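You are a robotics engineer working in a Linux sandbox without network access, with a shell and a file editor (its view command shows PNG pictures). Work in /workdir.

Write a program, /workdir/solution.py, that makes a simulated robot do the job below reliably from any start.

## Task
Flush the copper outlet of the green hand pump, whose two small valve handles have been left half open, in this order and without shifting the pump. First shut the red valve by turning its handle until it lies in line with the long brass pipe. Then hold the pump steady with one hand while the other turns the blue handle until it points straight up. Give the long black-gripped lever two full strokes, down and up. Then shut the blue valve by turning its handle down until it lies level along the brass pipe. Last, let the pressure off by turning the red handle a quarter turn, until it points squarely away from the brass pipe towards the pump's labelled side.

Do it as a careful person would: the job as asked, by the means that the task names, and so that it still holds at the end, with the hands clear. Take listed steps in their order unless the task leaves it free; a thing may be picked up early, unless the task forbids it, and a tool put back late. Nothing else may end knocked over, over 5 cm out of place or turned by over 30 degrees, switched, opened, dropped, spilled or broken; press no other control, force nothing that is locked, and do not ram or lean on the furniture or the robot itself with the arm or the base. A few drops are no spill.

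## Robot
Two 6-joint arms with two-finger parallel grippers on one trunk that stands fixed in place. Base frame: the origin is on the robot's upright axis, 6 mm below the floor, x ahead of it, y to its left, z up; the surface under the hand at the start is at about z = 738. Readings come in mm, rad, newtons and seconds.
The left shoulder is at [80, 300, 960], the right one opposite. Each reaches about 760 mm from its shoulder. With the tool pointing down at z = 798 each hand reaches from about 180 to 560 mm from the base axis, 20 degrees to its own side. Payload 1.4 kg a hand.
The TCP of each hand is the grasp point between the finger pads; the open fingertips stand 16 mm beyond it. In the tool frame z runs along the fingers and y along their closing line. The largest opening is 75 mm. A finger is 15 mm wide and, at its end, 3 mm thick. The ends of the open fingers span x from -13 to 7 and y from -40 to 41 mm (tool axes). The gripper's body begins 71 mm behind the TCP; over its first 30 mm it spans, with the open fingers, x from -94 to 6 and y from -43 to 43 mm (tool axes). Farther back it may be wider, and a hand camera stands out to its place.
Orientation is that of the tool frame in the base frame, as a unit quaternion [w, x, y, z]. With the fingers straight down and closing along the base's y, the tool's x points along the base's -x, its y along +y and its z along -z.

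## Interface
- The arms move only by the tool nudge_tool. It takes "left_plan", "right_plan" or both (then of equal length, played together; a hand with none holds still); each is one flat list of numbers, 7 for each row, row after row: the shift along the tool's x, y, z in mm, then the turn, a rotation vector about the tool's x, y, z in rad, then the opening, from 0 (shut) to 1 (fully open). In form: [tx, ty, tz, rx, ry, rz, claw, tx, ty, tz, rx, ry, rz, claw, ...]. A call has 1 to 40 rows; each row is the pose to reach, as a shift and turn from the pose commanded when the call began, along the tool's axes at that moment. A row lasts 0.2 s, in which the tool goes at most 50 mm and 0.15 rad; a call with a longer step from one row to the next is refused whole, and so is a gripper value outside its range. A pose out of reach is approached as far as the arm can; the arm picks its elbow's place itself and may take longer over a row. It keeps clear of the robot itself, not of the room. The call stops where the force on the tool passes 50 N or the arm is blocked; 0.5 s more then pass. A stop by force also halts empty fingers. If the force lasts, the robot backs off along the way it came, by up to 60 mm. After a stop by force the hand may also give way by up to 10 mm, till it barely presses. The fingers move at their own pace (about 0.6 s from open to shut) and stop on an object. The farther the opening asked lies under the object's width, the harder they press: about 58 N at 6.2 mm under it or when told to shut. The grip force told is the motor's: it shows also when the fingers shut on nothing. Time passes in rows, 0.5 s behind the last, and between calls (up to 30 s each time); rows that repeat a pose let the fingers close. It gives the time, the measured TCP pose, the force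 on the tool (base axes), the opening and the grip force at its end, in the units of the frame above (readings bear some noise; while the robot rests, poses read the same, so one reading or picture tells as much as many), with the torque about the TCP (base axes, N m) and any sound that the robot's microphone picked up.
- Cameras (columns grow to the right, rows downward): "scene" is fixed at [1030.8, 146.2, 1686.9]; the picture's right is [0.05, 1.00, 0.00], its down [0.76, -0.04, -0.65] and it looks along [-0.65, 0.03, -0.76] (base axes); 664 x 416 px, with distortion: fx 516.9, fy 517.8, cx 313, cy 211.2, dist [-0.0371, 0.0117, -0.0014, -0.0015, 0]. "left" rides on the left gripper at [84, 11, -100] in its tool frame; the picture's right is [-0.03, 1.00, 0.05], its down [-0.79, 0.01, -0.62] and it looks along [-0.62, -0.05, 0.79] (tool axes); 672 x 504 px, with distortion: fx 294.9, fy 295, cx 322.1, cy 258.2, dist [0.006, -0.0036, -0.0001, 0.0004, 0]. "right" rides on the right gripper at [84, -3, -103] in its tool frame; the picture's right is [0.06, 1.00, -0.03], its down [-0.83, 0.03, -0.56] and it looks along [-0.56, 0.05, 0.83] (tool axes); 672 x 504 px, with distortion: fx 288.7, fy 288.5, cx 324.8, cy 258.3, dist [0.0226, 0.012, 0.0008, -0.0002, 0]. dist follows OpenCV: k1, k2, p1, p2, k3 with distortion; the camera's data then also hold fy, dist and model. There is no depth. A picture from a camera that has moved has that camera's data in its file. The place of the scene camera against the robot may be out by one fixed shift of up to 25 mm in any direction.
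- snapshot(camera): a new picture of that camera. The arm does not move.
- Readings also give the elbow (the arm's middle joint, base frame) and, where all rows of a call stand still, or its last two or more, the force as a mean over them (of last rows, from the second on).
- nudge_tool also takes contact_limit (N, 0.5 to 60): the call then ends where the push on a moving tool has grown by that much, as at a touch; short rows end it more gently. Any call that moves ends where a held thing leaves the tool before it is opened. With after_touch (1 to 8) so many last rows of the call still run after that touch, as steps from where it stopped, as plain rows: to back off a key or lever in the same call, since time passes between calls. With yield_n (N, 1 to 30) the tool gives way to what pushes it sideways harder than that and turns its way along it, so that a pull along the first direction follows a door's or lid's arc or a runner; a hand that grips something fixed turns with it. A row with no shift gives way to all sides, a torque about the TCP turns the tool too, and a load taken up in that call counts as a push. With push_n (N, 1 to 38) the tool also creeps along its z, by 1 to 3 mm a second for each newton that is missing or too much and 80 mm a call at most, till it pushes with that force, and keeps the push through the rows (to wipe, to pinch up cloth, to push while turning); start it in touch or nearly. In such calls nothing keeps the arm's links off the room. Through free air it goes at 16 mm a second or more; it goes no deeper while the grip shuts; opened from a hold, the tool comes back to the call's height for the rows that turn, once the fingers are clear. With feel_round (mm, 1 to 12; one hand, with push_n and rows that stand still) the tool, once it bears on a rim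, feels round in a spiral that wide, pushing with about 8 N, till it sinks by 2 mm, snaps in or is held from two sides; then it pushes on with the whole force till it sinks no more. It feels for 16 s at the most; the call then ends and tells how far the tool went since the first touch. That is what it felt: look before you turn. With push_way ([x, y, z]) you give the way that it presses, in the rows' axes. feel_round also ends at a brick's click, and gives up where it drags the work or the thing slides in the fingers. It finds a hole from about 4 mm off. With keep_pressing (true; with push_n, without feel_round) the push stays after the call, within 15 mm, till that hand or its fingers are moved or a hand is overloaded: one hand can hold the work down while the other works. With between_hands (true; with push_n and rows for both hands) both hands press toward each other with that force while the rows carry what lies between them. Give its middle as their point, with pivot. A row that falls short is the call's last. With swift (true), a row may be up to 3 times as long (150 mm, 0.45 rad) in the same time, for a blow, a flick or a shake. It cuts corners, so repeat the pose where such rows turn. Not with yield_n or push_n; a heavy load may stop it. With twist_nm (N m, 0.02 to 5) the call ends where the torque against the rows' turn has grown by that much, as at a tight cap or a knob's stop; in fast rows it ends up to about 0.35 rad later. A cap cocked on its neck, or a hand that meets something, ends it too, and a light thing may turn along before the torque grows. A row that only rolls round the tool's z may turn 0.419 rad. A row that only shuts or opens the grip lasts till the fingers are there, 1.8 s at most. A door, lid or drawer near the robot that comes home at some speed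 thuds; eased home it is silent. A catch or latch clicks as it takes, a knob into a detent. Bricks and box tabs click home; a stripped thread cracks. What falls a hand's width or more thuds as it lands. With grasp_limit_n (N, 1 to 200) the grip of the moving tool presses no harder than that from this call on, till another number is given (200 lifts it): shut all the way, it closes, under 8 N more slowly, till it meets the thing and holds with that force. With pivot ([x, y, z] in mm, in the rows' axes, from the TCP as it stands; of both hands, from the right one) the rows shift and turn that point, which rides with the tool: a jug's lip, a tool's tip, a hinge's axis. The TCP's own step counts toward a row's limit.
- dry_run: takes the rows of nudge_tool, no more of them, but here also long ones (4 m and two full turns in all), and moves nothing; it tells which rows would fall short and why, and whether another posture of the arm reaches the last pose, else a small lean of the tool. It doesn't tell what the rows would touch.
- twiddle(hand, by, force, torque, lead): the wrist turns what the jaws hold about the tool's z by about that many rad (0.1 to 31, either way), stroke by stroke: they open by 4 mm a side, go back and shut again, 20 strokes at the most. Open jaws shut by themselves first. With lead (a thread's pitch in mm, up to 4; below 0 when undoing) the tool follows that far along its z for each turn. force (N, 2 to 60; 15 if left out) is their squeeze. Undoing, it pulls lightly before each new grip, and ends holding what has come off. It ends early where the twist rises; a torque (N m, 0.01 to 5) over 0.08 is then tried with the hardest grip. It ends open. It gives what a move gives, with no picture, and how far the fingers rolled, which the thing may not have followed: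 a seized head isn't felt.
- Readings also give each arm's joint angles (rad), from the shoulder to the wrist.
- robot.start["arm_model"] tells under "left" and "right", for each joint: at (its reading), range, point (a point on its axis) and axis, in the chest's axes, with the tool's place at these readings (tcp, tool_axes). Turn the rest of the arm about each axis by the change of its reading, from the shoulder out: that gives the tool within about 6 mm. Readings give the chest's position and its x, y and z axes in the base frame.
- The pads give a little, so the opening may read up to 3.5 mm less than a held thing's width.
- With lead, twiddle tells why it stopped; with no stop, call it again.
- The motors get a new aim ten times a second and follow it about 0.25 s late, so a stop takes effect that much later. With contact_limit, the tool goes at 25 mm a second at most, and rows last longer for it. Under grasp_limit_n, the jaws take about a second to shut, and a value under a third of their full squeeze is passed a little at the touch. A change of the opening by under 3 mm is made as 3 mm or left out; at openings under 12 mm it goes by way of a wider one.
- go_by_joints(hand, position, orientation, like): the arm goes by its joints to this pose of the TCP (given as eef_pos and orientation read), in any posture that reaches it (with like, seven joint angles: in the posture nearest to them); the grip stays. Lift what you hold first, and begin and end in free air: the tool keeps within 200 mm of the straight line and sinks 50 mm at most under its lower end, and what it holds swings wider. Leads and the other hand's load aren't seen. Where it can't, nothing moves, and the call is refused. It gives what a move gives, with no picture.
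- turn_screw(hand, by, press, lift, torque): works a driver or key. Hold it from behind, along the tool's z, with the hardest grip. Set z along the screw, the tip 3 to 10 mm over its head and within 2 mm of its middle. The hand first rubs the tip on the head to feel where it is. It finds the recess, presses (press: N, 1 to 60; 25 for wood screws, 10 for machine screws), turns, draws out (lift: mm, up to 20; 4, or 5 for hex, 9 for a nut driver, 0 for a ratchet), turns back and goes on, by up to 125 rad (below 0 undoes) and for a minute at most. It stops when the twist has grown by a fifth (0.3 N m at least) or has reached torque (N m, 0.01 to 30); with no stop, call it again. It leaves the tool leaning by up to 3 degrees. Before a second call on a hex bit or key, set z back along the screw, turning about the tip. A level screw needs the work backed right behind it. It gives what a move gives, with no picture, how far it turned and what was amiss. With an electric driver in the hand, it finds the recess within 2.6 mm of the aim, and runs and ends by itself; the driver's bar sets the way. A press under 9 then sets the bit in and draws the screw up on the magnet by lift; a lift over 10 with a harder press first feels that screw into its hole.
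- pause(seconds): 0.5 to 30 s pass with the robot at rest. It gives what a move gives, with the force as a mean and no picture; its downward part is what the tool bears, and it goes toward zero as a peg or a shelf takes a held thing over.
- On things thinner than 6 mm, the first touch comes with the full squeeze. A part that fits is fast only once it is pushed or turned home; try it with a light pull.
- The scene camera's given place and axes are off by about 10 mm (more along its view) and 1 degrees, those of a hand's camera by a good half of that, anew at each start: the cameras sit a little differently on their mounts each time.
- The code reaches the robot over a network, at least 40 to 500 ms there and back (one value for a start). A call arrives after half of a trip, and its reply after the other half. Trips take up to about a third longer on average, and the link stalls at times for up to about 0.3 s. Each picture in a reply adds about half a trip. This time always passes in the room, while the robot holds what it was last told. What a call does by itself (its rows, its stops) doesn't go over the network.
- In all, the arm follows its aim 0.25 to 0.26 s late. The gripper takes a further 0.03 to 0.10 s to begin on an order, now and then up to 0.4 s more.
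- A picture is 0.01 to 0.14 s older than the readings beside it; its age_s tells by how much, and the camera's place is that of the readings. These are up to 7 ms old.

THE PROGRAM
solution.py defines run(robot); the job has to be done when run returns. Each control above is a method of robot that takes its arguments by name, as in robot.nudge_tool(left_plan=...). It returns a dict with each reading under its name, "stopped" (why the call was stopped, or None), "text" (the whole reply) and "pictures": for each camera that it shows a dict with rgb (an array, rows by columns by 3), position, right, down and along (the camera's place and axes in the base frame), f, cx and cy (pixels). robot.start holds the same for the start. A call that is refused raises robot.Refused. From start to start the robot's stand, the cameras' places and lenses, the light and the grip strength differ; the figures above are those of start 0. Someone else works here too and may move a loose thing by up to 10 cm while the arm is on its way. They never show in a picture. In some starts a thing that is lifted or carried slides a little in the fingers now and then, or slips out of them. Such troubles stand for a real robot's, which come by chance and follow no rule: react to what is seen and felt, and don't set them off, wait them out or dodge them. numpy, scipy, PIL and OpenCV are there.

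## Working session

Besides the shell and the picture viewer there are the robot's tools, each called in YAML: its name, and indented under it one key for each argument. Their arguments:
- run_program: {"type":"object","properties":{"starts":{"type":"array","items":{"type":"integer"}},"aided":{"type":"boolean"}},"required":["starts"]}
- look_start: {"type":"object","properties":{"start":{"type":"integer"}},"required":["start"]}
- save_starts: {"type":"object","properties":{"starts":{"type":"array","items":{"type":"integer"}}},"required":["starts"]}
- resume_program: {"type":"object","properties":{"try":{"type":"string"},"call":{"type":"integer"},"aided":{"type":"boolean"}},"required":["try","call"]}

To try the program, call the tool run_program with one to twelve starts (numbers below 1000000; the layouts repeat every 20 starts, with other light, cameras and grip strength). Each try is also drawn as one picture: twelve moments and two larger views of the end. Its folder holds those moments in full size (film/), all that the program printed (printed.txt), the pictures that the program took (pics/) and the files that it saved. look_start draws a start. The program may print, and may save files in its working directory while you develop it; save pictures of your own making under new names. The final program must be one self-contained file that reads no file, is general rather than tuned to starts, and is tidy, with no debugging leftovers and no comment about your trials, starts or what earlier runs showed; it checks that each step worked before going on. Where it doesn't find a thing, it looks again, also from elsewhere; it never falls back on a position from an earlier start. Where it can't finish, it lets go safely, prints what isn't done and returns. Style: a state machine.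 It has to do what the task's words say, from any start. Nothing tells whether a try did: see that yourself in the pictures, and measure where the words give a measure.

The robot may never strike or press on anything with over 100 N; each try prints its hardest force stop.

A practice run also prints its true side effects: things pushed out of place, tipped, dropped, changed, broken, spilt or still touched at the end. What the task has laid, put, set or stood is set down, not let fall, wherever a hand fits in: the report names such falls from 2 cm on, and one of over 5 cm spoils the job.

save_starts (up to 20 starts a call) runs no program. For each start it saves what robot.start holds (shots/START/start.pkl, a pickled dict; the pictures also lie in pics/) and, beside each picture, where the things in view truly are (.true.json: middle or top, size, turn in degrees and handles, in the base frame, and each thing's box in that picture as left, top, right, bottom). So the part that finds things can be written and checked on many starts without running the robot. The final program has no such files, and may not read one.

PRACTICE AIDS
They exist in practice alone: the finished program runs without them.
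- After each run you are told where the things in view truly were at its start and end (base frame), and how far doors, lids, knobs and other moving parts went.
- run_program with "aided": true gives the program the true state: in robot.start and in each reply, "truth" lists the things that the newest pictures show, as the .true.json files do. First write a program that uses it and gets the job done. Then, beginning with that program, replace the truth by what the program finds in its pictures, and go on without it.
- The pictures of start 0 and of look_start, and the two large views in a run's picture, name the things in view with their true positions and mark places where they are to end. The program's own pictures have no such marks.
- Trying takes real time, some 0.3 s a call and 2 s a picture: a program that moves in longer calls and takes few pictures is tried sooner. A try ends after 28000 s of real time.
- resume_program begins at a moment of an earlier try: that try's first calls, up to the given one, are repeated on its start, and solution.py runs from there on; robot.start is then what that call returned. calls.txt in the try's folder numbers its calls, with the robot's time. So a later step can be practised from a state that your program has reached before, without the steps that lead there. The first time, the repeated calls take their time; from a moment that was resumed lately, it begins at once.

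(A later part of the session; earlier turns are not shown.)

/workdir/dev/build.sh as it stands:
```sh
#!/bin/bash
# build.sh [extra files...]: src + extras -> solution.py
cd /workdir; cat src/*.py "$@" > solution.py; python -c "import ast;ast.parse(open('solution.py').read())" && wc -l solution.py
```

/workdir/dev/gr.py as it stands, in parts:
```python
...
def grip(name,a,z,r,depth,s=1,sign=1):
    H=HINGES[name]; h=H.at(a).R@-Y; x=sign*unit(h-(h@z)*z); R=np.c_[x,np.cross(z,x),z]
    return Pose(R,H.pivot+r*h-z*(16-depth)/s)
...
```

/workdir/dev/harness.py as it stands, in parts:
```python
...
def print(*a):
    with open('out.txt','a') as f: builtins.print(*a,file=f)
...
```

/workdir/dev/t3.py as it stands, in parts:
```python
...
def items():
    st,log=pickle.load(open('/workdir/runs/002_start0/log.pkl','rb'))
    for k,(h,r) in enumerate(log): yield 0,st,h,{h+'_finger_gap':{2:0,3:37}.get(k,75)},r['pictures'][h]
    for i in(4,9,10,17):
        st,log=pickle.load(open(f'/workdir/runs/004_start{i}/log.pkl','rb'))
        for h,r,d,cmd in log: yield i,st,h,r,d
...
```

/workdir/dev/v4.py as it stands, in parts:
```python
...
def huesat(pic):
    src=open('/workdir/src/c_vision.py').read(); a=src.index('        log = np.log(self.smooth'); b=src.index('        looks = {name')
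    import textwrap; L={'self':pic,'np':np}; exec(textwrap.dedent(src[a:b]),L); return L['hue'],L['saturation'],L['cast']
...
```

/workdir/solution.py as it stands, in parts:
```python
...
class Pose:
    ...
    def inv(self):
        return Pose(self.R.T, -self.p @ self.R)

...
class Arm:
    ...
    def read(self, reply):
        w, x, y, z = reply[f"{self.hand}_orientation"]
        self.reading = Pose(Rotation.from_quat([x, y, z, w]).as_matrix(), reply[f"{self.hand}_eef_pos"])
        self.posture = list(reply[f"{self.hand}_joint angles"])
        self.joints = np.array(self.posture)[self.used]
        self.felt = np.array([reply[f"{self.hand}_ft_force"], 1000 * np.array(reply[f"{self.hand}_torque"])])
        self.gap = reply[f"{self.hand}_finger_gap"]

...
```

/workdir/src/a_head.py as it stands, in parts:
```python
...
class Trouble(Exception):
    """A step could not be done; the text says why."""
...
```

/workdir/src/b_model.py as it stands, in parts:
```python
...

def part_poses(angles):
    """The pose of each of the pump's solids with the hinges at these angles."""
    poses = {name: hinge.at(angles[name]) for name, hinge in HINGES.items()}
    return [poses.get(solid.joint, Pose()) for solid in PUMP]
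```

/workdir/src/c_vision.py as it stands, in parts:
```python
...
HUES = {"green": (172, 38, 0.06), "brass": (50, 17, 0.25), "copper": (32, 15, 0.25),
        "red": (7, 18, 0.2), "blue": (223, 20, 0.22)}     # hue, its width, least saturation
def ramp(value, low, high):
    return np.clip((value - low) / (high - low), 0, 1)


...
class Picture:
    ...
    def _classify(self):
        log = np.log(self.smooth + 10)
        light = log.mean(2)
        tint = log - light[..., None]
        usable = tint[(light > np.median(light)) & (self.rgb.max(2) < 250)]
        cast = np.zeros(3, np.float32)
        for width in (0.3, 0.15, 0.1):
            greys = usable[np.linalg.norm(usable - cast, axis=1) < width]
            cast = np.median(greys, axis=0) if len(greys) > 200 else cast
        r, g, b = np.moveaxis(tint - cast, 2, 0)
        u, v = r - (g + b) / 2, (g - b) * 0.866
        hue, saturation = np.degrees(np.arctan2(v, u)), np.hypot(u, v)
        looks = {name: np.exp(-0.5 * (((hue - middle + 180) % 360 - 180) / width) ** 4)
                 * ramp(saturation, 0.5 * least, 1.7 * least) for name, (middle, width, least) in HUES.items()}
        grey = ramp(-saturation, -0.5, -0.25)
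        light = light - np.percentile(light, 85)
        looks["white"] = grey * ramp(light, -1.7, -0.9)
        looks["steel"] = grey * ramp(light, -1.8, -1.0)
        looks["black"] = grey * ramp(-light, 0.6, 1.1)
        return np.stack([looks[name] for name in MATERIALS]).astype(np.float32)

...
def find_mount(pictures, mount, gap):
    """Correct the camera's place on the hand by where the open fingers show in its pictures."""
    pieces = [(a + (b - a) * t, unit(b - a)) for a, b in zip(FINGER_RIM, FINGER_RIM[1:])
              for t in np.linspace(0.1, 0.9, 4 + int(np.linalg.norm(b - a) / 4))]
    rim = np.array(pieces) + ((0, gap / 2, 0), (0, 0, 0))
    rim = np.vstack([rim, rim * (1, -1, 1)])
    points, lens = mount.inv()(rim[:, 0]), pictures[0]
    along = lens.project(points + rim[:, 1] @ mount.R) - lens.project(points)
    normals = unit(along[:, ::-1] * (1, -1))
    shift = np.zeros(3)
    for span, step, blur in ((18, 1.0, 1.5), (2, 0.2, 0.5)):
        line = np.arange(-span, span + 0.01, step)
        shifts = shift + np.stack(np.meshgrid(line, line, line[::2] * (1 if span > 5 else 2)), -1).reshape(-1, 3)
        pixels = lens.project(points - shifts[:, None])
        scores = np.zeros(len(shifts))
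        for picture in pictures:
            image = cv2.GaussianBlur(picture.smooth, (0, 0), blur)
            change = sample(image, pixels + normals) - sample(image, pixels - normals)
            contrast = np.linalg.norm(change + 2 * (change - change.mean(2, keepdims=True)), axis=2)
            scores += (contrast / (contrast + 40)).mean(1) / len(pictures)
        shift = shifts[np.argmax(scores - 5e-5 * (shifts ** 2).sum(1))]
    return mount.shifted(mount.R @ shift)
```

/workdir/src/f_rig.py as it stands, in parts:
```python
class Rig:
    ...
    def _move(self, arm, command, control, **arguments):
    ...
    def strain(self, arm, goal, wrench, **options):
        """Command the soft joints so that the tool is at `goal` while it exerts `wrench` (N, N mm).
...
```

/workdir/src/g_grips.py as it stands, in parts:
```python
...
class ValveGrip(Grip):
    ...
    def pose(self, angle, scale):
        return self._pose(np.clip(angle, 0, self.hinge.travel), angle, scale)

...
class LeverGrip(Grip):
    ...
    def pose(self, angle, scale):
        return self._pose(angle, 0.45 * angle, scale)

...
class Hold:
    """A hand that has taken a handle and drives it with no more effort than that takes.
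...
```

```bash
cd /workdir && cat src/d_arm.py src/e_belief.py src/f_rig.py
```

```text
# ---------------------------------------------------------------- the arms

FULL_GAP = 75.0
STIFFNESS = 1000.0 * np.array([80, 80, 80, 10, 10, 10])     # of the joints, N mm per rad
AHEAD = np.array([600.0, 0.0, 750.0])                       # the middle of the space that both arms reach


class Arm:
    """One arm: its kinematics, its latest readings and what it was last told."""

    def __init__(self, hand, start):
        model = start["arm_model"][hand]
        chest = Pose(np.transpose(start["chest axes"]), start["chest position"])
        tool = Pose(Rotation.from_matrix(np.transpose(model["tool_axes"])).as_matrix(), model["tcp"])
        self.hand, self.rest_pose = hand, chest @ tool
        self.used = np.ptp(model["range"], axis=1) > 0
        self.rest, self.limits, points, axes = (np.array(model[key])[self.used]
                                                for key in ("at", "range", "point", "axis"))
        self.points, self.axes = chest(points), unit(axes @ chest.R.T)
        self.read(start)
        self.command, self.opening = self.reading, FULL_GAP

    def read(self, reply):
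        w, x, y, z = reply[f"{self.hand}_orientation"]
        self.reading = Pose(Rotation.from_quat([x, y, z, w]).as_matrix(), reply[f"{self.hand}_eef_pos"])
        self.posture = list(reply[f"{self.hand}_joint angles"])
        self.joints = np.array(self.posture)[self.used]
        self.felt = np.array([reply[f"{self.hand}_ft_force"], 1000 * np.array(reply[f"{self.hand}_torque"])])
        self.gap = reply[f"{self.hand}_finger_gap"]

    def forward(self, joints):
        """The tool's pose at these joint angles, and how it changes with each of them."""
        moved, points, axes = Pose(), [], []
        for point, axis, turn in zip(self.points, self.axes, rot(self.axes * (joints - self.rest)[:, None])):
            points.append(moved(point))
            axes.append(moved.R @ axis)
            moved = moved @ Pose(turn, point - turn @ point)
        tool = moved @ self.rest_pose
        return tool, np.hstack([np.cross(axes, tool.p - points), axes]).T

    def solve(self, pose, joints=None):
        """The joint angles that come nearest to `pose`, and by how much (mm) they miss it."""
        joints, weights = self.rest if joints is None else joints, np.repeat([1, 100], 3)
        for _ in range(40):
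            tool, jacobian = self.forward(joints)
            miss, slope = weights * tool.way_to(pose), weights[:, None] * jacobian
            for _ in range(2):
                step = np.linalg.solve(slope.T @ slope + 100 * np.eye(6), slope.T @ miss)
                slope[:, np.where(step < 0, joints <= self.limits[:, 0], joints >= self.limits[:, 1])] = 0
            if np.abs(step).max() < 1e-4:
                break
            joints = np.clip(joints + step * min(1, 0.3 / np.abs(step).max()), *self.limits.T)
        return joints, np.linalg.norm(miss)


class Belief:
    """A Kalman filter over the pump's place, turn and size and the errors in the joint readings.

    Each joint has a lasting error and a passing one that changes as the arm moves. Poses "on the
    pump" are in the model's axes, in real millimetres.
    """

    LASTING = np.radians([1.0, 1.2, 1.2, 2.5, 2.5, 2.5])
    PASSING = np.radians([0.2, 0.3, 0.3, 0.5, 0.5, 0.5])
    PLACES = {"left": 5, "right": 17}

    def __init__(self):
        self.state = np.concatenate([AHEAD, [0, 1], np.zeros(24)])
        unsure = np.concatenate([[130, 180, 90, 0.2, 0.06], *[self.LASTING, self.PASSING] * 2])
        self.covariance = np.diag(unsure ** 2)

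    @property
    def pump(self):
        return Pose(rot(Z * self.state[3]), self.state[:3])

    @property
    def scale(self):
        return self.state[4]

    def _slip(self, arm, joints):
        """Where the tool truly is, seen from where it is read to be."""
        errors = self.state[self.PLACES[arm.hand]:][:12].reshape(2, 6).sum(0)
        return arm.forward(joints)[0].inv() @ arm.forward(joints + errors)[0]

    def tool(self, arm):
        """The tool's true pose on the pump."""
        return self.pump.inv() @ arm.reading @ self._slip(arm, arm.joints)

    def reading_for(self, arm, goal):
        """What the arm has to read for its tool to be truly at `goal` on the pump."""
        goal = self.pump @ goal
        return goal @ self._slip(arm, arm.solve(goal, arm.joints)[0]).inv()

    def arm_moved(self, hand, travel):
        kept, passing = 0.95 * np.exp(-travel / 0.5), self.PLACES[hand] + np.arange(6, 12)
        self.state[passing] *= kept
        self.covariance[passing] *= kept
        self.covariance[:, passing] *= kept
        self.covariance[passing, passing] += (1 - kept ** 2) * self.PASSING ** 2

    def pump_moved(self, shift, turn):
        self.covariance[[0, 1, 3], [0, 1, 3]] += np.square([shift, shift, turn])

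    def _camera(self, arm, mount):
        camera = self.tool(arm) @ mount
        return Pose(camera.R, camera.p / self.scale)

    def _slopes(self, arm, mount):
        state, camera, columns = self.state, self._camera(arm, mount), []
        for change in 1e-4 * np.eye(len(state)):
            self.state = state + change
            columns.append(camera.way_to(self._camera(arm, mount)) / 1e-4)
        self.state = state
        return camera, np.transpose(columns)

    def expect(self, arm, mount):
        """Where the arm's camera should be in the model frame, and the covariance of that."""
        camera, slopes = self._slopes(arm, mount)
        return camera, slopes @ self.covariance @ slopes.T

    def learn(self, arm, mount, sighting):
        before = self.state
        for _ in range(3):
            camera, slopes = self._slopes(arm, mount)
            gain = self.covariance @ slopes.T @ np.linalg.inv(slopes @ self.covariance @ slopes.T + sighting.doubt)
            self.state = before + gain @ (camera.way_to(sighting.camera) + slopes @ (self.state - before))
        self.covariance -= gain @ slopes @ self.covariance
        self.covariance = (self.covariance + self.covariance.T) / 2


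class Rig:
    """The robot, moved and read in poses on the pump."""

    def __init__(self, robot):
        self.robot, self.belief, self.rng = robot, Belief(), np.random.default_rng(0)
        self.left, self.right = self.arms = [Arm(hand, robot.start) for hand in HANDS]
        self.angles = {"red": 45.0, "blue": 45.0, "lever": HINGES["lever"].travel}
        self.mounts = {}

    def other(self, arm):
        return self.left if arm is self.right else self.right

    def send(self, arm, commands, opening=None, speed=25, **options):
        """Command straight moves through poses in the base frame, at `speed` mm a row."""
        arm.opening = arm.opening if opening is None else opening
        poses, joints = [], arm.joints
        for first, second in zip([arm.command, *commands], commands):
            way = first.way_to(second)
            count = int(max(np.linalg.norm(way[:3]), 200 * np.linalg.norm(way[3:])) / speed) + 1
            for share in np.arange(1, count + 1) / count:
                joints, miss = arm.solve(first.moved(share * way), joints)
                if miss > 20:
                    raise Trouble(f"the {arm.hand} arm can't reach")
                poses.append(arm.forward(joints)[0])
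        for first in range(0, len(poses), 40):
            self._nudge(arm, poses[first:first + 40], options)

    def _nudge(self, arm, poses, options):
        rows = [[*Pose().way_to(arm.command.inv() @ pose), arm.opening / FULL_GAP] for pose in poses]
        self._move(arm, poses[-1], self.robot.nudge_tool, **{f"{arm.hand}_plan": np.ravel(rows).tolist()}, **options)

    def restate(self, arm):
        """Give the command anew as a whole; rows count from it, and the robot may have eased it."""
        x, y, z, w = Rotation.from_matrix(arm.command.R).as_quat().tolist()
        with suppress(self.robot.Refused):
            self._move(arm, arm.command, self.robot.go_by_joints, hand=arm.hand,
                       position=arm.command.p.tolist(), orientation=[w, x, y, z], like=arm.posture)

    def _move(self, arm, command, control, **arguments):
        before, reply = arm.joints, control(**arguments)
        for each in self.arms:
            each.read(reply)
        self.belief.arm_moved(arm.hand, np.abs(arm.joints - before).max())
        arm.command = arm.reading if reply["stopped"] else command
        if reply["stopped"]:
            raise Trouble(f"the {arm.hand} arm was stopped: {reply['stopped']}")

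    def go(self, arm, *goals, **options):
        self.send(arm, [self.belief.reading_for(arm, goal) for goal in goals], **options)

    def travel(self, arm, goal, speed=25):
        """Take the open hand to `goal`, passing over the lower end of the way to keep above other things."""
        low, high = sorted((self.belief.tool(arm), goal), key=lambda pose: pose.p[2])
        over = [low.shifted(rise * Z) for rise in (100, 70, 40) if rise < high.p[2] - low.p[2]]
        via = [pose for pose in over if self.reaches(arm, pose)][:1]
        self.go(arm, *via, goal, opening=FULL_GAP, speed=speed)

    def fingers(self, arm, opening, **options):
        self.send(arm, [arm.command] * 3, opening, **options)

    def joints_for(self, arm, goal):
        return arm.solve(self.belief.reading_for(arm, goal), arm.joints)

    def reaches(self, arm, goal, spare=8):
        """Whether the arm could take up `goal` even `spare` mm farther from its shoulder."""
        outward = unit(goal.p - self.belief.pump.inv()(arm.points[1]))
        return all(self.joints_for(arm, goal.shifted(k * outward))[1] < 0.5 for k in (0, spare))

    def creep(self, arm, goal):
        """Advance to `goal` in ever shorter steps, each correcting what friction left over of the last."""
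        for _ in range(14):
            rest = -goal.inv()(self.belief.tool(arm).p)[2]
            if rest < 1.2:
                return
            joints = self.joints_for(arm, behind(goal, max(rest - 10, 0.55 * rest - 1, 0.3)))[0]
            told = arm.solve(arm.command, arm.joints)[0]
            self.send(arm, [arm.forward(told + joints - arm.joints)[0]], speed=6)
            if np.linalg.norm(arm.reading.p - arm.command.p) > 20:
                break
        raise Trouble(f"the {arm.hand} hand met something")

    def strain(self, arm, goal, wrench, **options):
        """Command the soft joints so that the tool is at `goal` while it exerts `wrench` (N, N mm).

        Gives the wrench that the tool then exerts by the readings.
        """
        joints = self.joints_for(arm, goal)[0]
        torques = (wrench.reshape(2, 3) @ self.belief.pump.R.T).ravel() @ arm.forward(joints)[1]
        told = np.clip(joints + torques / STIFFNESS, *arm.limits.T)
        self.send(arm, [arm.forward(told)[0]], **options)
        return -(arm.felt @ self.belief.pump.R).ravel()

    def picture(self, arm):
        """A new picture from the arm's camera, without the parts that the hands cover."""
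        picture = Picture(self.robot.snapshot(camera=arm.hand)["pictures"][arm.hand])
        if arm.hand not in self.mounts:
            pictures = [picture, Picture(self.robot.start["pictures"][arm.hand])]
            self.mounts[arm.hand] = find_mount(pictures, arm.reading.inv() @ picture.pose, arm.gap)
        from_tool, other = self.mounts[arm.hand].inv(), self.other(arm)
        from_other = from_tool @ self.belief.tool(arm).inv() @ self.belief.tool(other)
        for corners in hand_parts(arm.gap):
            picture.hide(from_tool(corners))
        for corners in hand_parts(other.gap) + WRIST_PARTS:
            picture.hide(from_other(corners))
        return picture

    def look(self, arm):
        """Find the pump in a new picture and learn from it. Gives the sighting, or None."""
        picture, mount = self.picture(arm), self.mounts[arm.hand]
        camera, doubt = self.belief.expect(arm, mount)
        fits = []
        for reach in (0, 8, 60, 120):
            guess = camera
            if reach:
                guess = search_by_area(picture, camera, doubt + spread(reach, 2), self.angles, self.rng)
            sighting = Sighting(picture, guess, self.angles).refine()
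            if sighting.match > 0.25:
                sighting.refine((3, 2, 1.2, 0.8))
            way = camera.way_to(sighting.camera)
            expected = way @ np.linalg.solve(doubt + sighting.doubt, way) < 60
            match, support = (0.33, 60) if expected and np.trace(doubt[:3, :3]) < 20 ** 2 else (0.4, 150)
            if sighting.match > match and sighting.support > support:
                fits.append((sighting, expected))
                if sighting.match > 0.41:
                    break
        if not fits:
            return None
        sighting, expected = max(fits, key=lambda fit: fit[0].match)
        if not expected:
            self.belief.pump_moved(100, 0.3)
        self.belief.learn(arm, mount, sighting)
        return sighting

    def viewpoint(self, target, distance, yaw, pitch):
        """The tool pose from which the hand's camera sees `target` (model frame) clear of the fingers."""
        R = tool_axes(yaw, pitch)
        return Pose(R, np.multiply(target, self.belief.scale) - R @ (CAMERA_PLACE + distance * CLEAR_VIEW))
```

```bash
cd /workdir && cat src/g_grips.py src/h_job.py; cat dev/harness.py; cat dev/exp4.py
```

```text
# ---------------------------------------------------------------- ways of holding the handles

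def pointing(yaw, pitch):
    return tool_axes(yaw, pitch)[:, 2]


class Grip:
    """The hand on a hinge's handle, from one end of its travel to the other.

    The fingers point along `first` at angle 0 and along `last` at the far end. They roll so that
    the handle lies flat between them, with the tool's x along it (`side` 1) or against it (-1).
    The handle's point at `radius` from the hinge stays at `bite` in the tool frame.
    """

    def __init__(self, name, radius, bite, side, first, last):
        self.name, self.hinge, self.bite = name, HINGES[name], np.array(bite, float)
        self.radius, self.side, self.first, self.last = radius, side, first, last

    def along(self, angle):
        return self.hinge.at(angle).R @ -Y

    def angle_of(self, along):
        return np.degrees(np.arctan2(along @ self.along(90), along @ self.along(0)))

    def _pose(self, angle, roll_angle, scale):
        z = unit(self.first + (self.last - self.first) * angle / self.hinge.travel)
        y = self.side * unit(np.cross(z, self.along(roll_angle)))
        R = np.column_stack([np.cross(y, z), y, z])
        return Pose(R, scale * (self.hinge.pivot + self.radius * self.along(angle)) - R @ self.bite)


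class ValveGrip(Grip):
    """A stiff valve is squeezed and turned by the wrist, so that hardly any force acts on the pump."""

    step, play, beyond = 7, 1.5, 22     # degrees: of one move, of the hold, past the stop at most
    first_effort, gain, most = 400, 50, 3000    # N mm: to begin with, for each degree of lag, at most
    usual, extra = 900, 200             # N mm: the load of a free handle, the rise that marks its stop
    entry, leaving = 36, 28             # openings on the way in and out
    standoffs = (80, 41)                # distances at which the hand stops to look on its way in

    def pose(self, angle, scale):
        return self._pose(np.clip(angle, 0, self.hinge.travel), angle, scale)

    def opening(self, angle):
        return 0

    def holds(self, gap):
        return 8 < gap < 24

    def angle(self, tool, scale):
        along = np.cross(self.hinge.axis, tool.R[:, 1])
        return self.angle_of(along * self.side * np.sign(along @ tool.R[:, 0]))

    def wrench(self, angle, scale):
        return np.concatenate([np.zeros(3), self.hinge.axis])

    def weight(self):
        """How hard to bear down (N), so that a twist about the upright doesn't turn the pump along."""
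        return 15 * abs(self.hinge.axis[2])

    def path(self, angle, goal):
        return angle, (angle + goal) / 2, goal + (14 if goal > 0 else -14)


class LeverGrip(Grip):
    """The lever lies loosely between the fingers, which then can't tip the pump by it."""

    step, play, beyond = 4.5, 6, 9
    first_effort, gain, most = 0, 130, 9000
    usual, extra = 500, 500
    entry, leaving = 62, 50
    standoffs = (150, 90, 51)

    def pose(self, angle, scale):
        return self._pose(angle, 0.45 * angle, scale)

    def opening(self, angle):
        return 33 + 4 * int(np.clip(angle / 10, 0, 3))

    def holds(self, gap):
        return gap > 25

    def angle(self, tool, scale):
        return self.angle_of(tool(self.bite) - scale * self.hinge.pivot)

    def wrench(self, angle, scale):
        return np.concatenate([self.along(angle + 90) / (scale * self.radius), np.zeros(3)])

    def weight(self):
        return 0

    def path(self, angle, goal):
        return np.linspace(0, self.hinge.travel, 3)


GRIPS = {       # the best first, then those that need less reach or less roll of the wrist
    "red": [ValveGrip("red", 33, (-7.5, 0, 10.5), -1, pointing(yaw, pitch), pointing(yaw, pitch))
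            for pitch in (58, 54, 50, 45) for yaw in (-10, -20)]
    + [ValveGrip("red", 28, (-7.5, 0, 9.7), 1, pointing(yaw + 3, pitch + 2), pointing(yaw, pitch))
       for pitch in (58, 54, 50, 45) for yaw in (0, -8)],
    "blue": [ValveGrip("blue", 33, (0, 0, 7.5), -1, pointing(yaw - 8, pitch + 5), pointing(yaw, pitch))
             for yaw in (0, 10, 20) for pitch in (15, 7)],
    "lever": [LeverGrip("lever", 216, (-7, 0, 1), 1, pointing(yaw, pitch), pointing(yaw, 8))
              for pitch in (38, 34, 31, 28, 25) for yaw in (-18, -8, -28)],
}


class Hold:
    """A hand that has taken a handle and drives it with no more effort than that takes.

    A greater `firmness` asks for a greater rise of the load before a stop is believed.
    """

    def __init__(self, rig, arm, grip, firmness):
        self.rig, self.arm, self.grip, self.scale = rig, arm, grip, rig.belief.scale
        self.extra, self.effort, self.weight = firmness * grip.extra, 0.0, 0.0

    def angle(self):
        tool = self.rig.belief.tool(self.arm)
        angle = self.grip.angle(tool, self.scale)
        astray = np.linalg.norm(tool.p - self.grip.pose(angle, self.scale).p)
        if astray > 16 or not self.grip.holds(self.arm.gap):
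            raise Trouble(f"the fingers are not on the {self.grip.name} handle")
        return angle

    def drive(self, aim, effort, speed):
        """Make one move; gives the torque about the hinge that the hand then exerts."""
        grip, turning = self.grip, self.grip.wrench(aim, self.scale)
        self.weight = min(self.weight + 5, grip.weight())
        wrench = effort * turning + (0, 0, -self.weight, 0, 0, 0)
        exerted = self.rig.strain(self.arm, grip.pose(aim, self.scale), wrench, opening=grip.opening(aim), speed=speed)
        return exerted @ turning / (turning @ turning)

    def turn(self, goal):
        """Take the handle to the end of its travel at `goal`. Tells whether its stop was felt there."""
        grip, way = self.grip, 1 if goal > 0 else -1
        self.effort += way * grip.first_effort
        self.rig.angles[grip.name] = goal
        self.rig.belief.pump_moved(1.0, 0.005)
        past, effort, loads = way * (self.angle() - goal), self.effort, [grip.usual]
        while past < grip.beyond:
            step = np.clip(-past, grip.step / 2, grip.step)
            aim = past + step
            load = way * self.drive(goal + way * aim, effort, speed=10 if aim < -grip.step / 2 else 3)
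            past = way * (self.angle() - goal)
            loaded = load > max(loads[-4:]) + self.extra
            wound_up = way * (effort - self.effort) > 2.5 * self.extra
            stalled = aim - past > step / 2
            if (loaded and past > grip.play) or (stalled and (loaded or wound_up) and past > -1):
                return True
            if not stalled:
                self.effort = effort
                loads += [load] if past < 0 else []
            effort += way * grip.gain * (aim - past)
            if abs(effort) > grip.most:
                raise Trouble(f"the {grip.name} handle does not move")
        return False


# ---------------------------------------------------------------- the job

class State(Enum):
    FIND_PUMP = "find the pump"
    SHUT_RED = "shut the red valve"
    OPEN_BLUE = "open the blue valve"
    STROKE = "give the lever two strokes"
    SHUT_BLUE = "shut the blue valve"
    OPEN_RED = "open the red valve"
    CLEAR_HANDS = "take the hands clear"
    RECOVER = "let go and look again"
    GIVE_UP = "give up"
    END = "end"


STEPS = (State.SHUT_RED, State.OPEN_BLUE, State.STROKE, State.SHUT_BLUE, State.OPEN_RED, State.CLEAR_HANDS)
TRIES = 4
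SHUT, OPEN = 0.0, 90.0
DOWN, UP = 0.0, HINGES["lever"].travel
TOLERANCE = {"red": 4.5, "blue": 4.5, "lever": 2.0}     # degrees
LOOKOUTS = ((1120, 25, 50), (1060, 35, 58), (1140, 8, 45), (1060, 15, 35))      # height, inward yaw, pitch
VIEWS = {       # target in the model frame, distance, yaw; each hand waits at its first view
    "left": (((-50, 40, 160), 290, -5), ((-50, 20, 170), 230, -20), ((-50, 60, 160), 340, -15)),
    "right": (((-20, -40, 200), 440, 32), ((-60, -120, 180), 290, 8), ((-60, -110, 190), 330, 22)),
}


class Job:
    """The state machine. Each state's method does its work, checks it and names the next state."""

    def __init__(self, robot):
        self.rig = Rig(robot)
        self.belief, self.left, self.right = self.rig.belief, self.rig.left, self.rig.right
        self.steps, self.lever_ends = list(STEPS), [DOWN, UP, DOWN, UP]
        self.at_pump = {}       # the hands that are close to the pump, with the opening to leave it by
        self.mishaps = (Trouble, robot.Refused)
        self.troubles = self.shortfalls = 0

    def run(self):
        state = State.FIND_PUMP
        while state is not State.END:
            try:
                state = getattr(self, state.name.lower())()
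            except self.mishaps as trouble:
                self.troubles += 1
                print(f"Could not {state.value}: {trouble}.")
                state = State.RECOVER if self.troubles < TRIES else State.GIVE_UP

    def next_step(self):
        self.steps.pop(0)
        self.troubles = self.shortfalls = 0
        return self.steps[0] if self.steps else State.END

    # ---- states

    def find_pump(self):
        for lookout in LOOKOUTS:
            self.stand_back(lookout)
            if any([self.rig.look(arm) for arm in self.rig.arms]):
                self.measure(self.left, "red")
                self.measure(self.right, "blue", "lever")
                return self.steps[0]
        raise Trouble("no camera shows it")

    def shut_red(self):
        self.set_valve(self.left, "red", SHUT)
        return self.next_step()

    def open_blue(self):
        self.steady_pump(self.left)
        self.set_valve(self.right, "blue", OPEN)
        self.let_go(self.left)
        return self.next_step()

    def stroke(self):
        self.measure(self.right, "lever")
        if self.lever_ends[:1] != [UP] and self.rig.angles["lever"] < UP - TOLERANCE["lever"]:
            self.lever_ends.insert(0, UP)
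        hold = self.take(self.left, "lever", DOWN)
        while self.lever_ends:
            if not hold.turn(self.lever_ends[0]):
                self.confirm(self.right, "lever", self.lever_ends[0], views=1)
            self.lever_ends.pop(0)
        self.let_go(self.left)
        self.go_to_view(self.left, VIEWS["left"][0])
        self.confirm(self.right, "lever", UP)
        return self.next_step()

    def shut_blue(self):
        self.steady_pump(self.left)
        self.set_valve(self.right, "blue", SHUT)
        self.let_go(self.left)
        return self.next_step()

    def open_red(self):
        self.set_valve(self.left, "red", OPEN)
        return self.next_step()

    def clear_hands(self):
        self.stand_back(LOOKOUTS[0])
        print("Done: the outlet is flushed, the blue valve is shut and the red valve is open.")
        return self.next_step()

    def recover(self):
        for arm in reversed(list(self.at_pump)):
            self.let_go(arm)
        return State.FIND_PUMP

    def give_up(self):
        try:
            self.recover()
            self.stand_back(LOOKOUTS[0])
        except self.mishaps as trouble:
            print(f"Could not take the hands clear: {trouble}.")
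        print(f"Not done: {', '.join(step.value for step in self.steps)}.")
        return State.END

    # ---- looking

    def stand_back(self, lookout):
        """Raise both hands in front of the chest, with their cameras on the table."""
        height, yaw, pitch = lookout
        for arm, side in zip(self.rig.arms, (1, -1)):
            lifted = arm.command.shifted((-30, 0, 50 if arm.command.p[2] < height - 100 else 0))
            goal = Pose(tool_axes(-side * yaw, pitch), (300, side * 210, height))
            self.rig.send(arm, [lifted, goal], FULL_GAP)

    def go_to_view(self, arm, view):
        poses = [self.rig.viewpoint(*view, pitch) for pitch in (52, 47, 42, 37)]
        goal = next((pose for pose in poses if self.rig.reaches(arm, pose)), poses[-1])
        if np.linalg.norm(self.belief.tool(arm).p - goal.p) > 15:
            self.rig.travel(arm, goal)

    def measure(self, arm, *names, views=None):
        """Read the angles of these hinges from the first of the hand's views that shows them."""
        missing = set(names)
        for view in VIEWS[arm.hand][:views]:
            self.go_to_view(arm, view)
            sighting = self.rig.look(arm)
            for name in list(missing) if sighting else ():
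                angle = sighting.measure(name)
                if angle is not None:
                    self.rig.angles[name] = np.clip(angle, 0, HINGES[name].travel)
                    missing.remove(name)
            if not missing:
                return
        raise Trouble(f"the {' and '.join(sorted(missing))} handle is not to be seen")

    def confirm(self, arm, name, goal, views=None):
        self.measure(arm, name, views=views)
        short = abs(self.rig.angles[name] - goal)
        if short > TOLERANCE[name]:
            self.shortfalls += 1
            raise Trouble(f"the {name} handle stands {short:.0f} degrees short")
        self.rig.angles[name] = goal

    # ---- handling

    def approach(self, arm, pose_at, opening, leaving, standoffs):
        """Bring the open fingers round a part, looking on the way; `pose_at` takes the pump's scale."""
        self.go_to_view(arm, VIEWS[arm.hand][0])
        self.rig.restate(arm)
        self.rig.travel(arm, behind(pose_at(self.belief.scale), standoffs[0]), speed=18)
        self.at_pump[arm] = leaving
        seen = False
        for standoff, nearer in zip(standoffs, (*standoffs[1:], 0)):
            seen = bool(self.rig.look(arm)) or seen
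            goal = pose_at(self.belief.scale)
            if np.linalg.norm(self.belief.tool(arm).p - behind(goal, standoff).p) > 25:
                raise Trouble("the pump is not where it was")
            if nearer:
                self.rig.go(arm, behind(goal, nearer), opening=opening, speed=10)
        if not seen:
            raise Trouble("the pump is not to be seen from close by")
        self.rig.creep(arm, goal)

    def choose_grip(self, arm, name, goal):
        """The first grip that the arm reaches throughout, or failing that, up to the handle's stop."""
        angle = self.rig.angles[name]
        for limits in ((-np.inf, np.inf), (0, HINGES[name].travel)):
            for grip in GRIPS[name]:
                path = np.clip(grip.path(angle, goal), *limits)
                if all(self.rig.reaches(arm, grip.pose(each, self.belief.scale)) for each in path):
                    return grip
        raise Trouble(f"the {name} handle is out of reach")

    def take(self, arm, name, goal):
        """Put the fingers on a hinge's handle; closing them may jolt the hand, which then tries anew."""
        grip, angle = self.choose_grip(arm, name, goal), self.rig.angles[name]
        self.approach(arm, lambda scale: grip.pose(angle, scale), grip.entry, grip.leaving, grip.standoffs)
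        pose = grip.pose(angle, self.belief.scale)
        for allowed in (2.5, 3.0, 4.5):
            self.rig.fingers(arm, grip.opening(angle), grasp_limit_n=200)
            if abs(pose.inv()(self.belief.tool(arm).p)[2]) < allowed:
                return Hold(self.rig, arm, grip, firmness=1 + self.shortfalls)
            self.rig.fingers(arm, grip.entry)
            self.rig.go(arm, behind(pose, 15), speed=6)
            self.rig.creep(arm, pose)
        raise Trouble(f"the fingers do not sit well on the {name} handle")

    def set_valve(self, arm, name, goal):
        self.take(arm, name, goal).turn(goal)
        self.let_go(arm)
        self.confirm(arm, name, goal)

    def steady_pump(self, arm):
        """Take the pump gently by the sides of its gauge's case, well away from the other hand."""
        self.approach(arm, lambda scale: behind(Pose(tool_axes(0, 25), scale * GAUGE.middle), 4),
                      FULL_GAP, FULL_GAP, (85, 49))
        self.rig.fingers(arm, 0, grasp_limit_n=20)
        if abs(arm.gap - self.belief.scale * np.ptp(GAUGE.corners[:, 1])) > 7:
            raise Trouble(f"the {arm.hand} hand has no hold on the pump")

    def let_go(self, arm):
        """Take the strain off, open the fingers and draw them straight back."""
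        self.rig.send(arm, [arm.reading], speed=10)
        self.rig.fingers(arm, max(self.at_pump[arm], arm.opening))
        self.rig.go(arm, behind(self.belief.tool(arm), 70), speed=12)
        del self.at_pump[arm]


def run(robot):
    Job(robot).run()


# ---- dev harness
import pickle, traceback
np.set_printoptions(precision=1, suppress=True, linewidth=220)
class Recorder:
    def __init__(s, robot): s.r=robot; s.start=robot.start; s.Refused=robot.Refused; s.log=[]; s.T={}; s.note(robot.start)
    def note(s, r):
        tr=r.get('truth')
        if tr: s.T.update({t['name']:t for t in (tr['things'] if isinstance(tr,dict) else tr)})
    def __getattr__(s, name):
        f=getattr(s.r,name)
        def call(**k):
            r=f(**k); s.note(r); c=dict(r); c.pop('truth',0)
            c['T']={n:s.T[n] for n in ('green test pump','red release valve','blue stub valve','pump lever') if n in s.T}
            s.log.append((name,k,c)); r=dict(r); r.pop('truth',0); return r
        return call
    def true(s):
        T=s.T
        if not T: return ''
        return 'TRUE r %.0f b %.0f l %.0f pump %s %s'%(T['red release valve']['now'],T['blue stub valve']['now'],36-T['pump lever']['now'],T['green test pump']['centre'],T['green test pump']['yaw'])
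_run=run
def run(robot):
    global REC
    REC=Recorder(robot)
    try: _run(REC)
    except Exception: print(traceback.format_exc())
    pickle.dump((robot.start,REC.log),open('log.pkl','wb'))
import builtins
def print(*a):
    with open('out.txt','a') as f: builtins.print(*a,file=f)
def wrap(cls,name,after):
    f=getattr(cls,name)
    def g(self,*a,**k):
        pre=self.belief.tool(a[0]) if hasattr(self,'belief') and a and isinstance(a[0],Arm) else None
        r=f(self,*a,**k); after(self,pre,r,*a,**k); return r
    setattr(cls,name,g)
def _look(self,pre,S,arm):
    T=self.belief.tool(arm); REC.log[-1][2]['est']=(T.R,T.p,self.belief.state.copy(),dict(self.angles),self.mounts[arm.hand].R,self.mounts[arm.hand].p,arm.gap)
    print('look#%d'%len(REC.log),arm.hand,'%.2f %.0f'%(S.match,S.support) if S else 'NONE',T.p-pre.p,'s %.3f'%self.belief.scale)
wrap(Rig,'look',_look)
wrap(Sighting,'measure',lambda s,pre,r,n:print('  measure',n,r if r is None else round(r,1),REC.true()))
wrap(Belief,'pump_moved',lambda s,pre,r,a,b:a>50 and print('  SURPRISE'))
wrap(Rig,'creep',lambda s,pre,r,arm,G,*a:print('  creep#%d'%len(REC.log),G.inv()(s.belief.tool(arm).p),arm.felt[0],'lag %.0f'%np.linalg.norm(arm.reading.p-arm.command.p)))
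wrap(Rig,'fingers',lambda s,pre,r,arm,o,**k:print('  fingers',o,arm.gap,pre.inv()(s.belief.tool(arm).p),REC.log[-1][2][arm.hand+'_grasp_force'],REC.true()))
def _take(s,pre,g,arm,name,goal):
    global G_; G_=g.grip; print('take',name,GRIPS[name].index(g.grip))
wrap(Job,'take',_take)
def _strain(s,pre,r,arm,goal,W,**o):
    T=s.belief.tool(arm); sc=s.belief.scale; a=G_.angle(T,sc); P=G_.pose(a,sc); w=G_.wrench(a,sc); tq=np.array(REC.log[-1][2][arm.hand+'_torque'])
    print('   > %.1f %.1f u %.2f'%(G_.angle(goal,sc),a,W@w/(w@w)/1000),P.inv()(T.p),arm.gap,arm.felt[0].round(),'tq %.2f'%(tq@G_.hinge.axis),REC.true()[5:])
wrap(Rig,'strain',_strain)
def _nud(s,pre,r,arm,*a): T=s.belief.tool(arm); REC.log[-1][2]['est']=(T.R,T.p,s.belief.state.copy(),dict(s.angles))
wrap(Rig,'_nudge',_nud)
wrap(Hold,'turn',lambda s,pre,r,g:print('turned',s.grip.name,g,r))
wrap(Rig,'restate',lambda s,pre,r,arm:print('  restate',pre.way_to(s.belief.tool(arm))*[1,1,1,57,57,57],arm.reading.way_to(arm.command)*[1,1,1,57,57,57],REC.log[-1][2]['time']-REC.log[-2][2].get('time',0)))
def _mv(s,pre,r,arm,*a,**k):
    t=[l for l in REC.log[-1][2]['text'].splitlines() if not l.startswith(('left_','right_','time','chest')) and 'joints allow' not in l]
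    if t: print('  text#%d'%len(REC.log),' '.join(t)[:200])
wrap(Rig,'_move',_mv)


PRESS=0
def drive(self, aim, effort):
    grip, wrench = self.grip, self.grip.wrench(aim, self.scale)
    self.press=min(getattr(self,'press',0)+5,PRESS)
    exerted = self.rig.strain(self.arm, grip.pose(aim, self.scale), effort * wrench+[0,0,-self.press,0,0,0], grip.opening(aim))
    return exerted @ wrench / (wrench @ wrench)
Hold.drive=drive
def run(robot):
    global PRESS
    job=Job(robot); job.find_pump(); PRESS=15
    job.set_valve(job.left,'red',0); ValveGrip.extra=700; job.set_valve(job.left,'red',90)
```

```bash
cd /workdir && cat dev/ed.py && python - <<'EOF'
import re
def sub(path, old, new):
    s=open(path).read(); assert s.count(old)==1,(path,old,s.count(old)); open(path,'w').write(s.replace(old,new))
sub('src/c_vision.py','''        looks = {name: np.exp(-0.5 * (((hue - middle + 180) % 360 - 180) / width) ** 4)
                 * ramp(saturation, 0.5 * least, 1.7 * least) for name, (middle, width, least) in HUES.items()}
''','''        looks = {name: np.exp(-0.5 * (((hue - middle + 180) % 360 - 180) / width) ** 4)
                 * ramp(saturation, 0.5 * least, 1.7 * least)
                 for name, (middle, width, least) in HUES.items()}
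''')
sub('src/c_vision.py','''    for span, step, blur in ((18, 1.0, 1.5), (2, 0.2, 0.5)):
        line = np.arange(-span, span + 0.01, step)
        shifts = shift + np.stack(np.meshgrid(line, line, line[::2] * (1 if span > 5 else 2)), -1).reshape(-1, 3)
''','''    for span, step, depth, blur in ((18, 1.0, 1, 1.5), (2, 0.2, 2, 0.5)):
        line = np.arange(-span, span + 0.01, step)
        shifts = shift + np.stack(np.meshgrid(line, line, depth * line[::2]), -1).reshape(-1, 3)
''')
sub('src/e_belief.py','''            gain = self.covariance @ slopes.T @ np.linalg.inv(slopes @ self.covariance @ slopes.T + sighting.doubt)
''','''            unsure = slopes @ self.covariance @ slopes.T + sighting.doubt
            gain = self.covariance @ slopes.T @ np.linalg.inv(unsure)
''')
sub('src/f_rig.py','''        self._move(arm, poses[-1], self.robot.nudge_tool, **{f"{arm.hand}_plan": np.ravel(rows).tolist()}, **options)
''','''        plan = {f"{arm.hand}_plan": np.ravel(rows).tolist()}
        self._move(arm, poses[-1], self.robot.nudge_tool, **plan, **options)
''')
sub('src/g_grips.py','''        exerted = self.rig.strain(self.arm, grip.pose(aim, self.scale), wrench, opening=grip.opening(aim), speed=speed)
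''','''        exerted = self.rig.strain(self.arm, grip.pose(aim, self.scale), wrench,
                                  opening=grip.opening(aim), speed=speed)
''')
sub('src/b_model.py',''']



def part_poses''',''']


def part_poses''')
EOF
dev/build.sh; awk 'length>110{print FILENAME": "FNR": "length}' solution.py
python - <<'EOF'
import ast,collections
src=open('/workdir/solution.py').read(); t=ast.parse(src)
names=collections.Counter()
for n in ast.walk(t):
    if isinstance(n,ast.Name) and isinstance(n.ctx,ast.Load): names[n.id]+=1
    if isinstance(n,ast.Attribute) and isinstance(n.ctx,ast.Load): names[n.attr]+=1
for n in ast.walk(t):
    if isinstance(n,(ast.FunctionDef,ast.ClassDef)) and not names[n.name] and not n.name.startswith('__'): print('unused def',n.name)
    if isinstance(n,ast.Name) and isinstance(n.ctx,ast.Store) and not names[n.id] and n.id!='_': print('unused name',n.id,n.lineno)
    if isinstance(n,ast.Attribute) and isinstance(n.ctx,ast.Store) and not names[n.attr]: print('unused attr',n.attr,n.lineno)
EOF
```

```text
def sub(f,a,b):
    s=open(f).read(); assert s.count(a)==1,(f,a,s.count(a)); open(f,'w').write(s.replace(a,b))
def between(f,a,b,new):
    s=open(f).read(); i=s.index(a); j=s.index(b,i) if b else len(s); open(f,'w').write(s[:i]+new+s[j:])
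1141 solution.py
unused def find_pump
unused def shut_red
unused def open_blue
unused def stroke
unused def shut_blue
unused def open_red
unused def clear_hands
unused def give_up
```

```bash
cd /workdir && cat > dev/exp5.py <<'EOF'


_drive=Hold.drive
_fired=set()
def drive(self, aim, effort, speed):
    self.n=getattr(self,'n',0)+1
    key=(self.grip.name, self.rig.angles[self.grip.name])
    limit={'red':4,'blue':4,'lever':7}[self.grip.name]
    if key not in _fired and self.n>limit and not (self.grip.name=='lever' and key[1]>0):
        _fired.add(key); raise Trouble('injected %s'%(key,))
    return _drive(self, aim, effort, speed)
Hold.drive=drive
EOF
dev/build.sh dev/exp5.py dev/harness.py; cat dev/sum.py
```

```text
1213 solution.py
import sys,glob,re,numpy as np
num=lambda s:[float(x) for x in re.findall(r'-?\d+\.?\d*',s)]
for d in sorted(glob.glob(f'/workdir/runs/{sys.argv[1]}*')):
    L=open(d+'/out.txt').read().splitlines(); print('==',d.split('/')[-1]); rows=[]; line=''; M={'left':[],'right':[]}
    def flush(tag):
        global rows,line
        if rows:
            r=np.array([x[:11] for x in rows]); lever=name=='lever'; ld=np.hypot(r[:,8],r[:,9]) if lever else abs(r[:,10])
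            tr=(' true %.0f'%rows[-1][11+['red','blue','lever'].index(name)]) if len(rows[-1])>11 else ''
            line+=' |%s n%d end%.1f%s ld%.1f/%.1f gap%.0f-%.0f z%.0f..%.0f F%.0f'%(tag,len(r),r[-1,1],tr,np.median(ld),ld.max(),r[:,6].min(),r[:,6].max(),r[:,5].min(),r[:,5].max(),np.hypot(r[:,7],r[:,8]).max())
        rows=[]
    for l in L:
        w=l.split()
        if not w: continue
        if w[0]=='>': rows.append(num(l))
        elif w[0]=='turned': flush('' if w[3]=='True' else 'NOSTOP')
        elif w[0]=='take': name=w[1]; print(line) if line else 0; line=f'{name}{w[2]} at{cr}'
        elif w[0].startswith('creep'): cr=str([round(x) for x in num(l)[1:4]]).replace(' ','')+'lag'+w[-1]
        elif w[0].startswith('look'):
            if w[2]=='NONE': line+=' '+w[0]+w[1][0]+':NONE'
            else: M[w[1]].append((float(w[2]),float(w[3])))
        elif w[0]=='measure': line+=f' {w[1][0]}={w[2]}'
        elif w[0]=='fingers':
            if w[1]=='0' and float(w[2])>30: line+=f' hold{cr} {w[2]}'
        elif w[0]=='restate': v=num(l); line+=' R%.0f/%.0f'%(np.linalg.norm(v[:3]),np.linalg.norm(v[3:6])) if np.linalg.norm(v[3:6])>1.5 or np.linalg.norm(v[:3])>6 else ''
        elif w[0].startswith('text'): line+=' {'+w[0][4:]+' '+(l[-28:] if 'short by' in l else l[10:70].strip())+'}'
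        elif w[0].startswith('Done'): line+=' DONE'
        else: flush('ABORT'); line+=' !!'+l
    flush('ABORT'); print(line,' minmatch',*[np.min(m,0).tolist() for m in M.values() if m])
```

run_program:
  starts: [3,12]
  aided: true

```text
start 3: the program ran to its end; ended at 594 s after 407 calls; force stops 0; side effects: none; picture: runs/018_start3/film.png
truly, at the start (base frame, mm): red release valve middle [605.0, 176.0, 875.0], turned to 45.0 degrees (shut 0.0, open 90.0); green test pump middle [669.0, 161.0, 832.0], turned -85.0 degrees; blue stub valve middle [615.0, 29.0, 900.0], turned to 45.0 degrees (shut 0.0, open 90.0); pump lever middle [707.0, 160.0, 1021.0], turned to -0.0 degrees (shut 0.0, open 36.0); narrow waste elbow middle [510.0, -274.0, 734.0], turned -30.0 degrees; lid middle [514.0, 462.0, 940.0], turned -47.0 degrees; cleaner bottle middle [514.0, 462.0, 831.0], turned -47.0 degrees; lid middle [567.0, -164.0, 893.0], turned 151.0 degrees; furniture polish can middle [567.0, -164.0, 806.0], turned 151.0 degrees; swept waste bend middle [541.0, -431.0, 737.0], turned -162.0 degrees; wide waste elbow middle [601.0, -265.0, 737.0], turned -54.0 degrees; waste pipe adaptor middle [627.0, -367.0, 736.0], turned -85.0 degrees; brass blanking cap middle [627.0, 128.0, 879.0], turned -85.0 degrees; pump piston middle [698.0, 263.0, 903.0], slid to 0.0 (shut 0.0, open 39.0); small clip jaw middle [659.0, 397.0, 750.0], turned to -5.0 degrees (shut -5.0, open 20.0); swept waste tee middle [666.0, -315.0, 736.0], turned -50.0 degrees
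truly, at the end (base frame, mm): red release valve middle [597.0, 192.0, 875.0], turned to 90.0 degrees (shut 0.0, open 90.0); green test pump middle [669.0, 161.0, 832.0], turned -85.0 degrees; blue stub valve middle [615.0, 20.0, 878.0], turned to -0.0 degrees (shut 0.0, open 90.0); pump lever middle [707.0, 160.0, 1021.0], turned to -0.0 degrees (shut 0.0, open 36.0); lid middle [567.0, -164.0, 893.0], turned 151.0 degrees; lid middle [514.0, 462.0, 940.0], turned -47.0 degrees; pump gauge needle middle [603.0, 276.0, 908.0], turned to 0.0 degrees (shut 0.0, open 270.0); brass blanking cap middle [627.0, 129.0, 879.0], turned -85.0 degrees; furniture polish can middle [567.0, -164.0, 806.0], turned 151.0 degrees; cleaner bottle middle [514.0, 462.0, 831.0], turned -47.0 degrees; narrow waste elbow middle [510.0, -274.0, 734.0], turned -30.0 degrees
truly, parts that move: red release valve turns from 0 (shut) to 90 (open) degrees: 45 at the start, -0 to 90 on the way, 90 at the end; blue stub valve turns from 0 (shut) to 90 (open) degrees: 45 at the start, -0 to 90 on the way, -0 at the end; pump lever turns from 0 (shut) to 36 (open) degrees: -0 at the start, -0 to 36 on the way, -0 at the end; pump piston slides from 0 (shut) to 39 (open) mm: 0 at the start, 0 to 37.8 on the way, 0 at the end; small clip jaw turns from -5 (shut) to 20 (open) degrees: -5 at the start, -5 to -5 on the way, -5 at the end; large push-fit coupler collet slides from 0 (shut) to 1 (open) mm: -0 at the start, -0 to -0 on the way, -0 at the end; large push-fit coupler collar turns from 0 (shut) to 90 (open) degrees: -0 at the start, -0 to -0 on the way, -0 at the end; large push-fit coupler collar turns from 0 (shut) to 90 (open) degrees: -0 at the start, -0 to -0 on the way, -0 at the end

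start 12: the program ran to its end; ended at 732 s after 402 calls; force stops 0; side effects: none; picture: runs/018_start12/film.png
truly, at the start (base frame, mm): red release valve middle [567.0, 47.0, 975.0], turned to 45.0 degrees (shut 0.0, open 90.0); green test pump middle [634.0, 20.0, 928.0], turned -93.0 degrees; blue stub valve middle [552.0, -114.0, 1003.0], turned to 45.0 degrees (shut 0.0, open 90.0); pump lever middle [675.0, 13.0, 1136.0], turned to -0.0 degrees (shut 0.0, open 36.0); narrow waste elbow middle [350.0, -401.0, 820.0], turned -29.0 degrees; wide waste elbow middle [488.0, -432.0, 823.0], turned -63.0 degrees; thick bleach bottle middle [576.0, 412.0, 935.0], turned 24.0 degrees; swept waste tee middle [550.0, -498.0, 823.0], turned -59.0 degrees; small clip jaw middle [662.0, 280.0, 837.0], turned to -5.0 degrees (shut -5.0, open 20.0); waste pipe adaptor middle [499.0, -548.0, 822.0], turned -94.0 degrees; small loose clip left lid middle [631.0, -430.0, 806.0], turned to -0.0 degrees (shut 0.0, open 150.0); front right small clip lid middle [671.0, 279.0, 844.0], turned to -0.0 degrees (shut 0.0, open 150.0); small double pipe clip middle [623.0, -455.0, 806.0], turned -70.0 degrees; small loose clip right lid middle [645.0, -468.0, 806.0], turned to -0.0 degrees (shut 0.0, open 150.0); wide waste pipe middle [502.0, 603.0, 820.0], turned -93.0 degrees; swept waste bend middle [397.0, -612.0, 823.0], turned -129.0 degrees
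truly, at the end (base frame, mm): red release valve middle [560.0, 67.0, 975.0], turned to 90.0 degrees (shut 0.0, open 90.0); green test pump middle [633.0, 21.0, 928.0], turned -94.0 degrees; blue stub valve middle [550.0, -124.0, 978.0], turned to -0.0 degrees (shut 0.0, open 90.0); pump lever middle [675.0, 13.0, 1136.0], turned to -0.0 degrees (shut 0.0, open 36.0); pump gauge needle middle [581.0, 158.0, 1012.0], turned to 0.0 degrees (shut 0.0, open 270.0); lid middle [576.0, 412.0, 1061.0], turned 24.0 degrees; narrow waste elbow middle [350.0, -401.0, 820.0], turned -29.0 degrees; brass blanking cap middle [581.0, -7.0, 980.0], turned -94.0 degrees; thick bleach bottle middle [576.0, 412.0, 935.0], turned 24.0 degrees; pump piston middle [682.0, 127.0, 1007.0], slid to 0.0 (shut 0.0, open 43.0); wide waste elbow middle [488.0, -432.0, 823.0], turned -63.0 degrees
truly, parts that move: red release valve turns from 0 (shut) to 90 (open) degrees: 45 at the start, -0 to 90 on the way, 90 at the end; blue stub valve turns from 0 (shut) to 90 (open) degrees: 45 at the start, -0 to 90 on the way, -0 at the end; pump lever turns from 0 (shut) to 36 (open) degrees: -0 at the start, -0 to 36 on the way, -0 at the end; small clip jaw turns from -5 (shut) to 20 (open) degrees: -5 at the start, -5 to -5 on the way, -5 at the end; small loose clip left lid turns from 0 (shut) to 150 (open) degrees: -0 at the start, -0 to -0 on the way, -0 at the end; front right small clip lid turns from 0 (shut) to 150 (open) degrees: -0 at the start, -0 to -0 on the way, -0 at the end; small loose clip right lid turns from 0 (shut) to 150 (open) degrees: -0 at the start, -0 to -0 on the way, -0 at the end; pump piston slides from 0 (shut) to 43 (open) mm: 0 at the start, 0 to 41.7 on the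 way, 0 at the end
```

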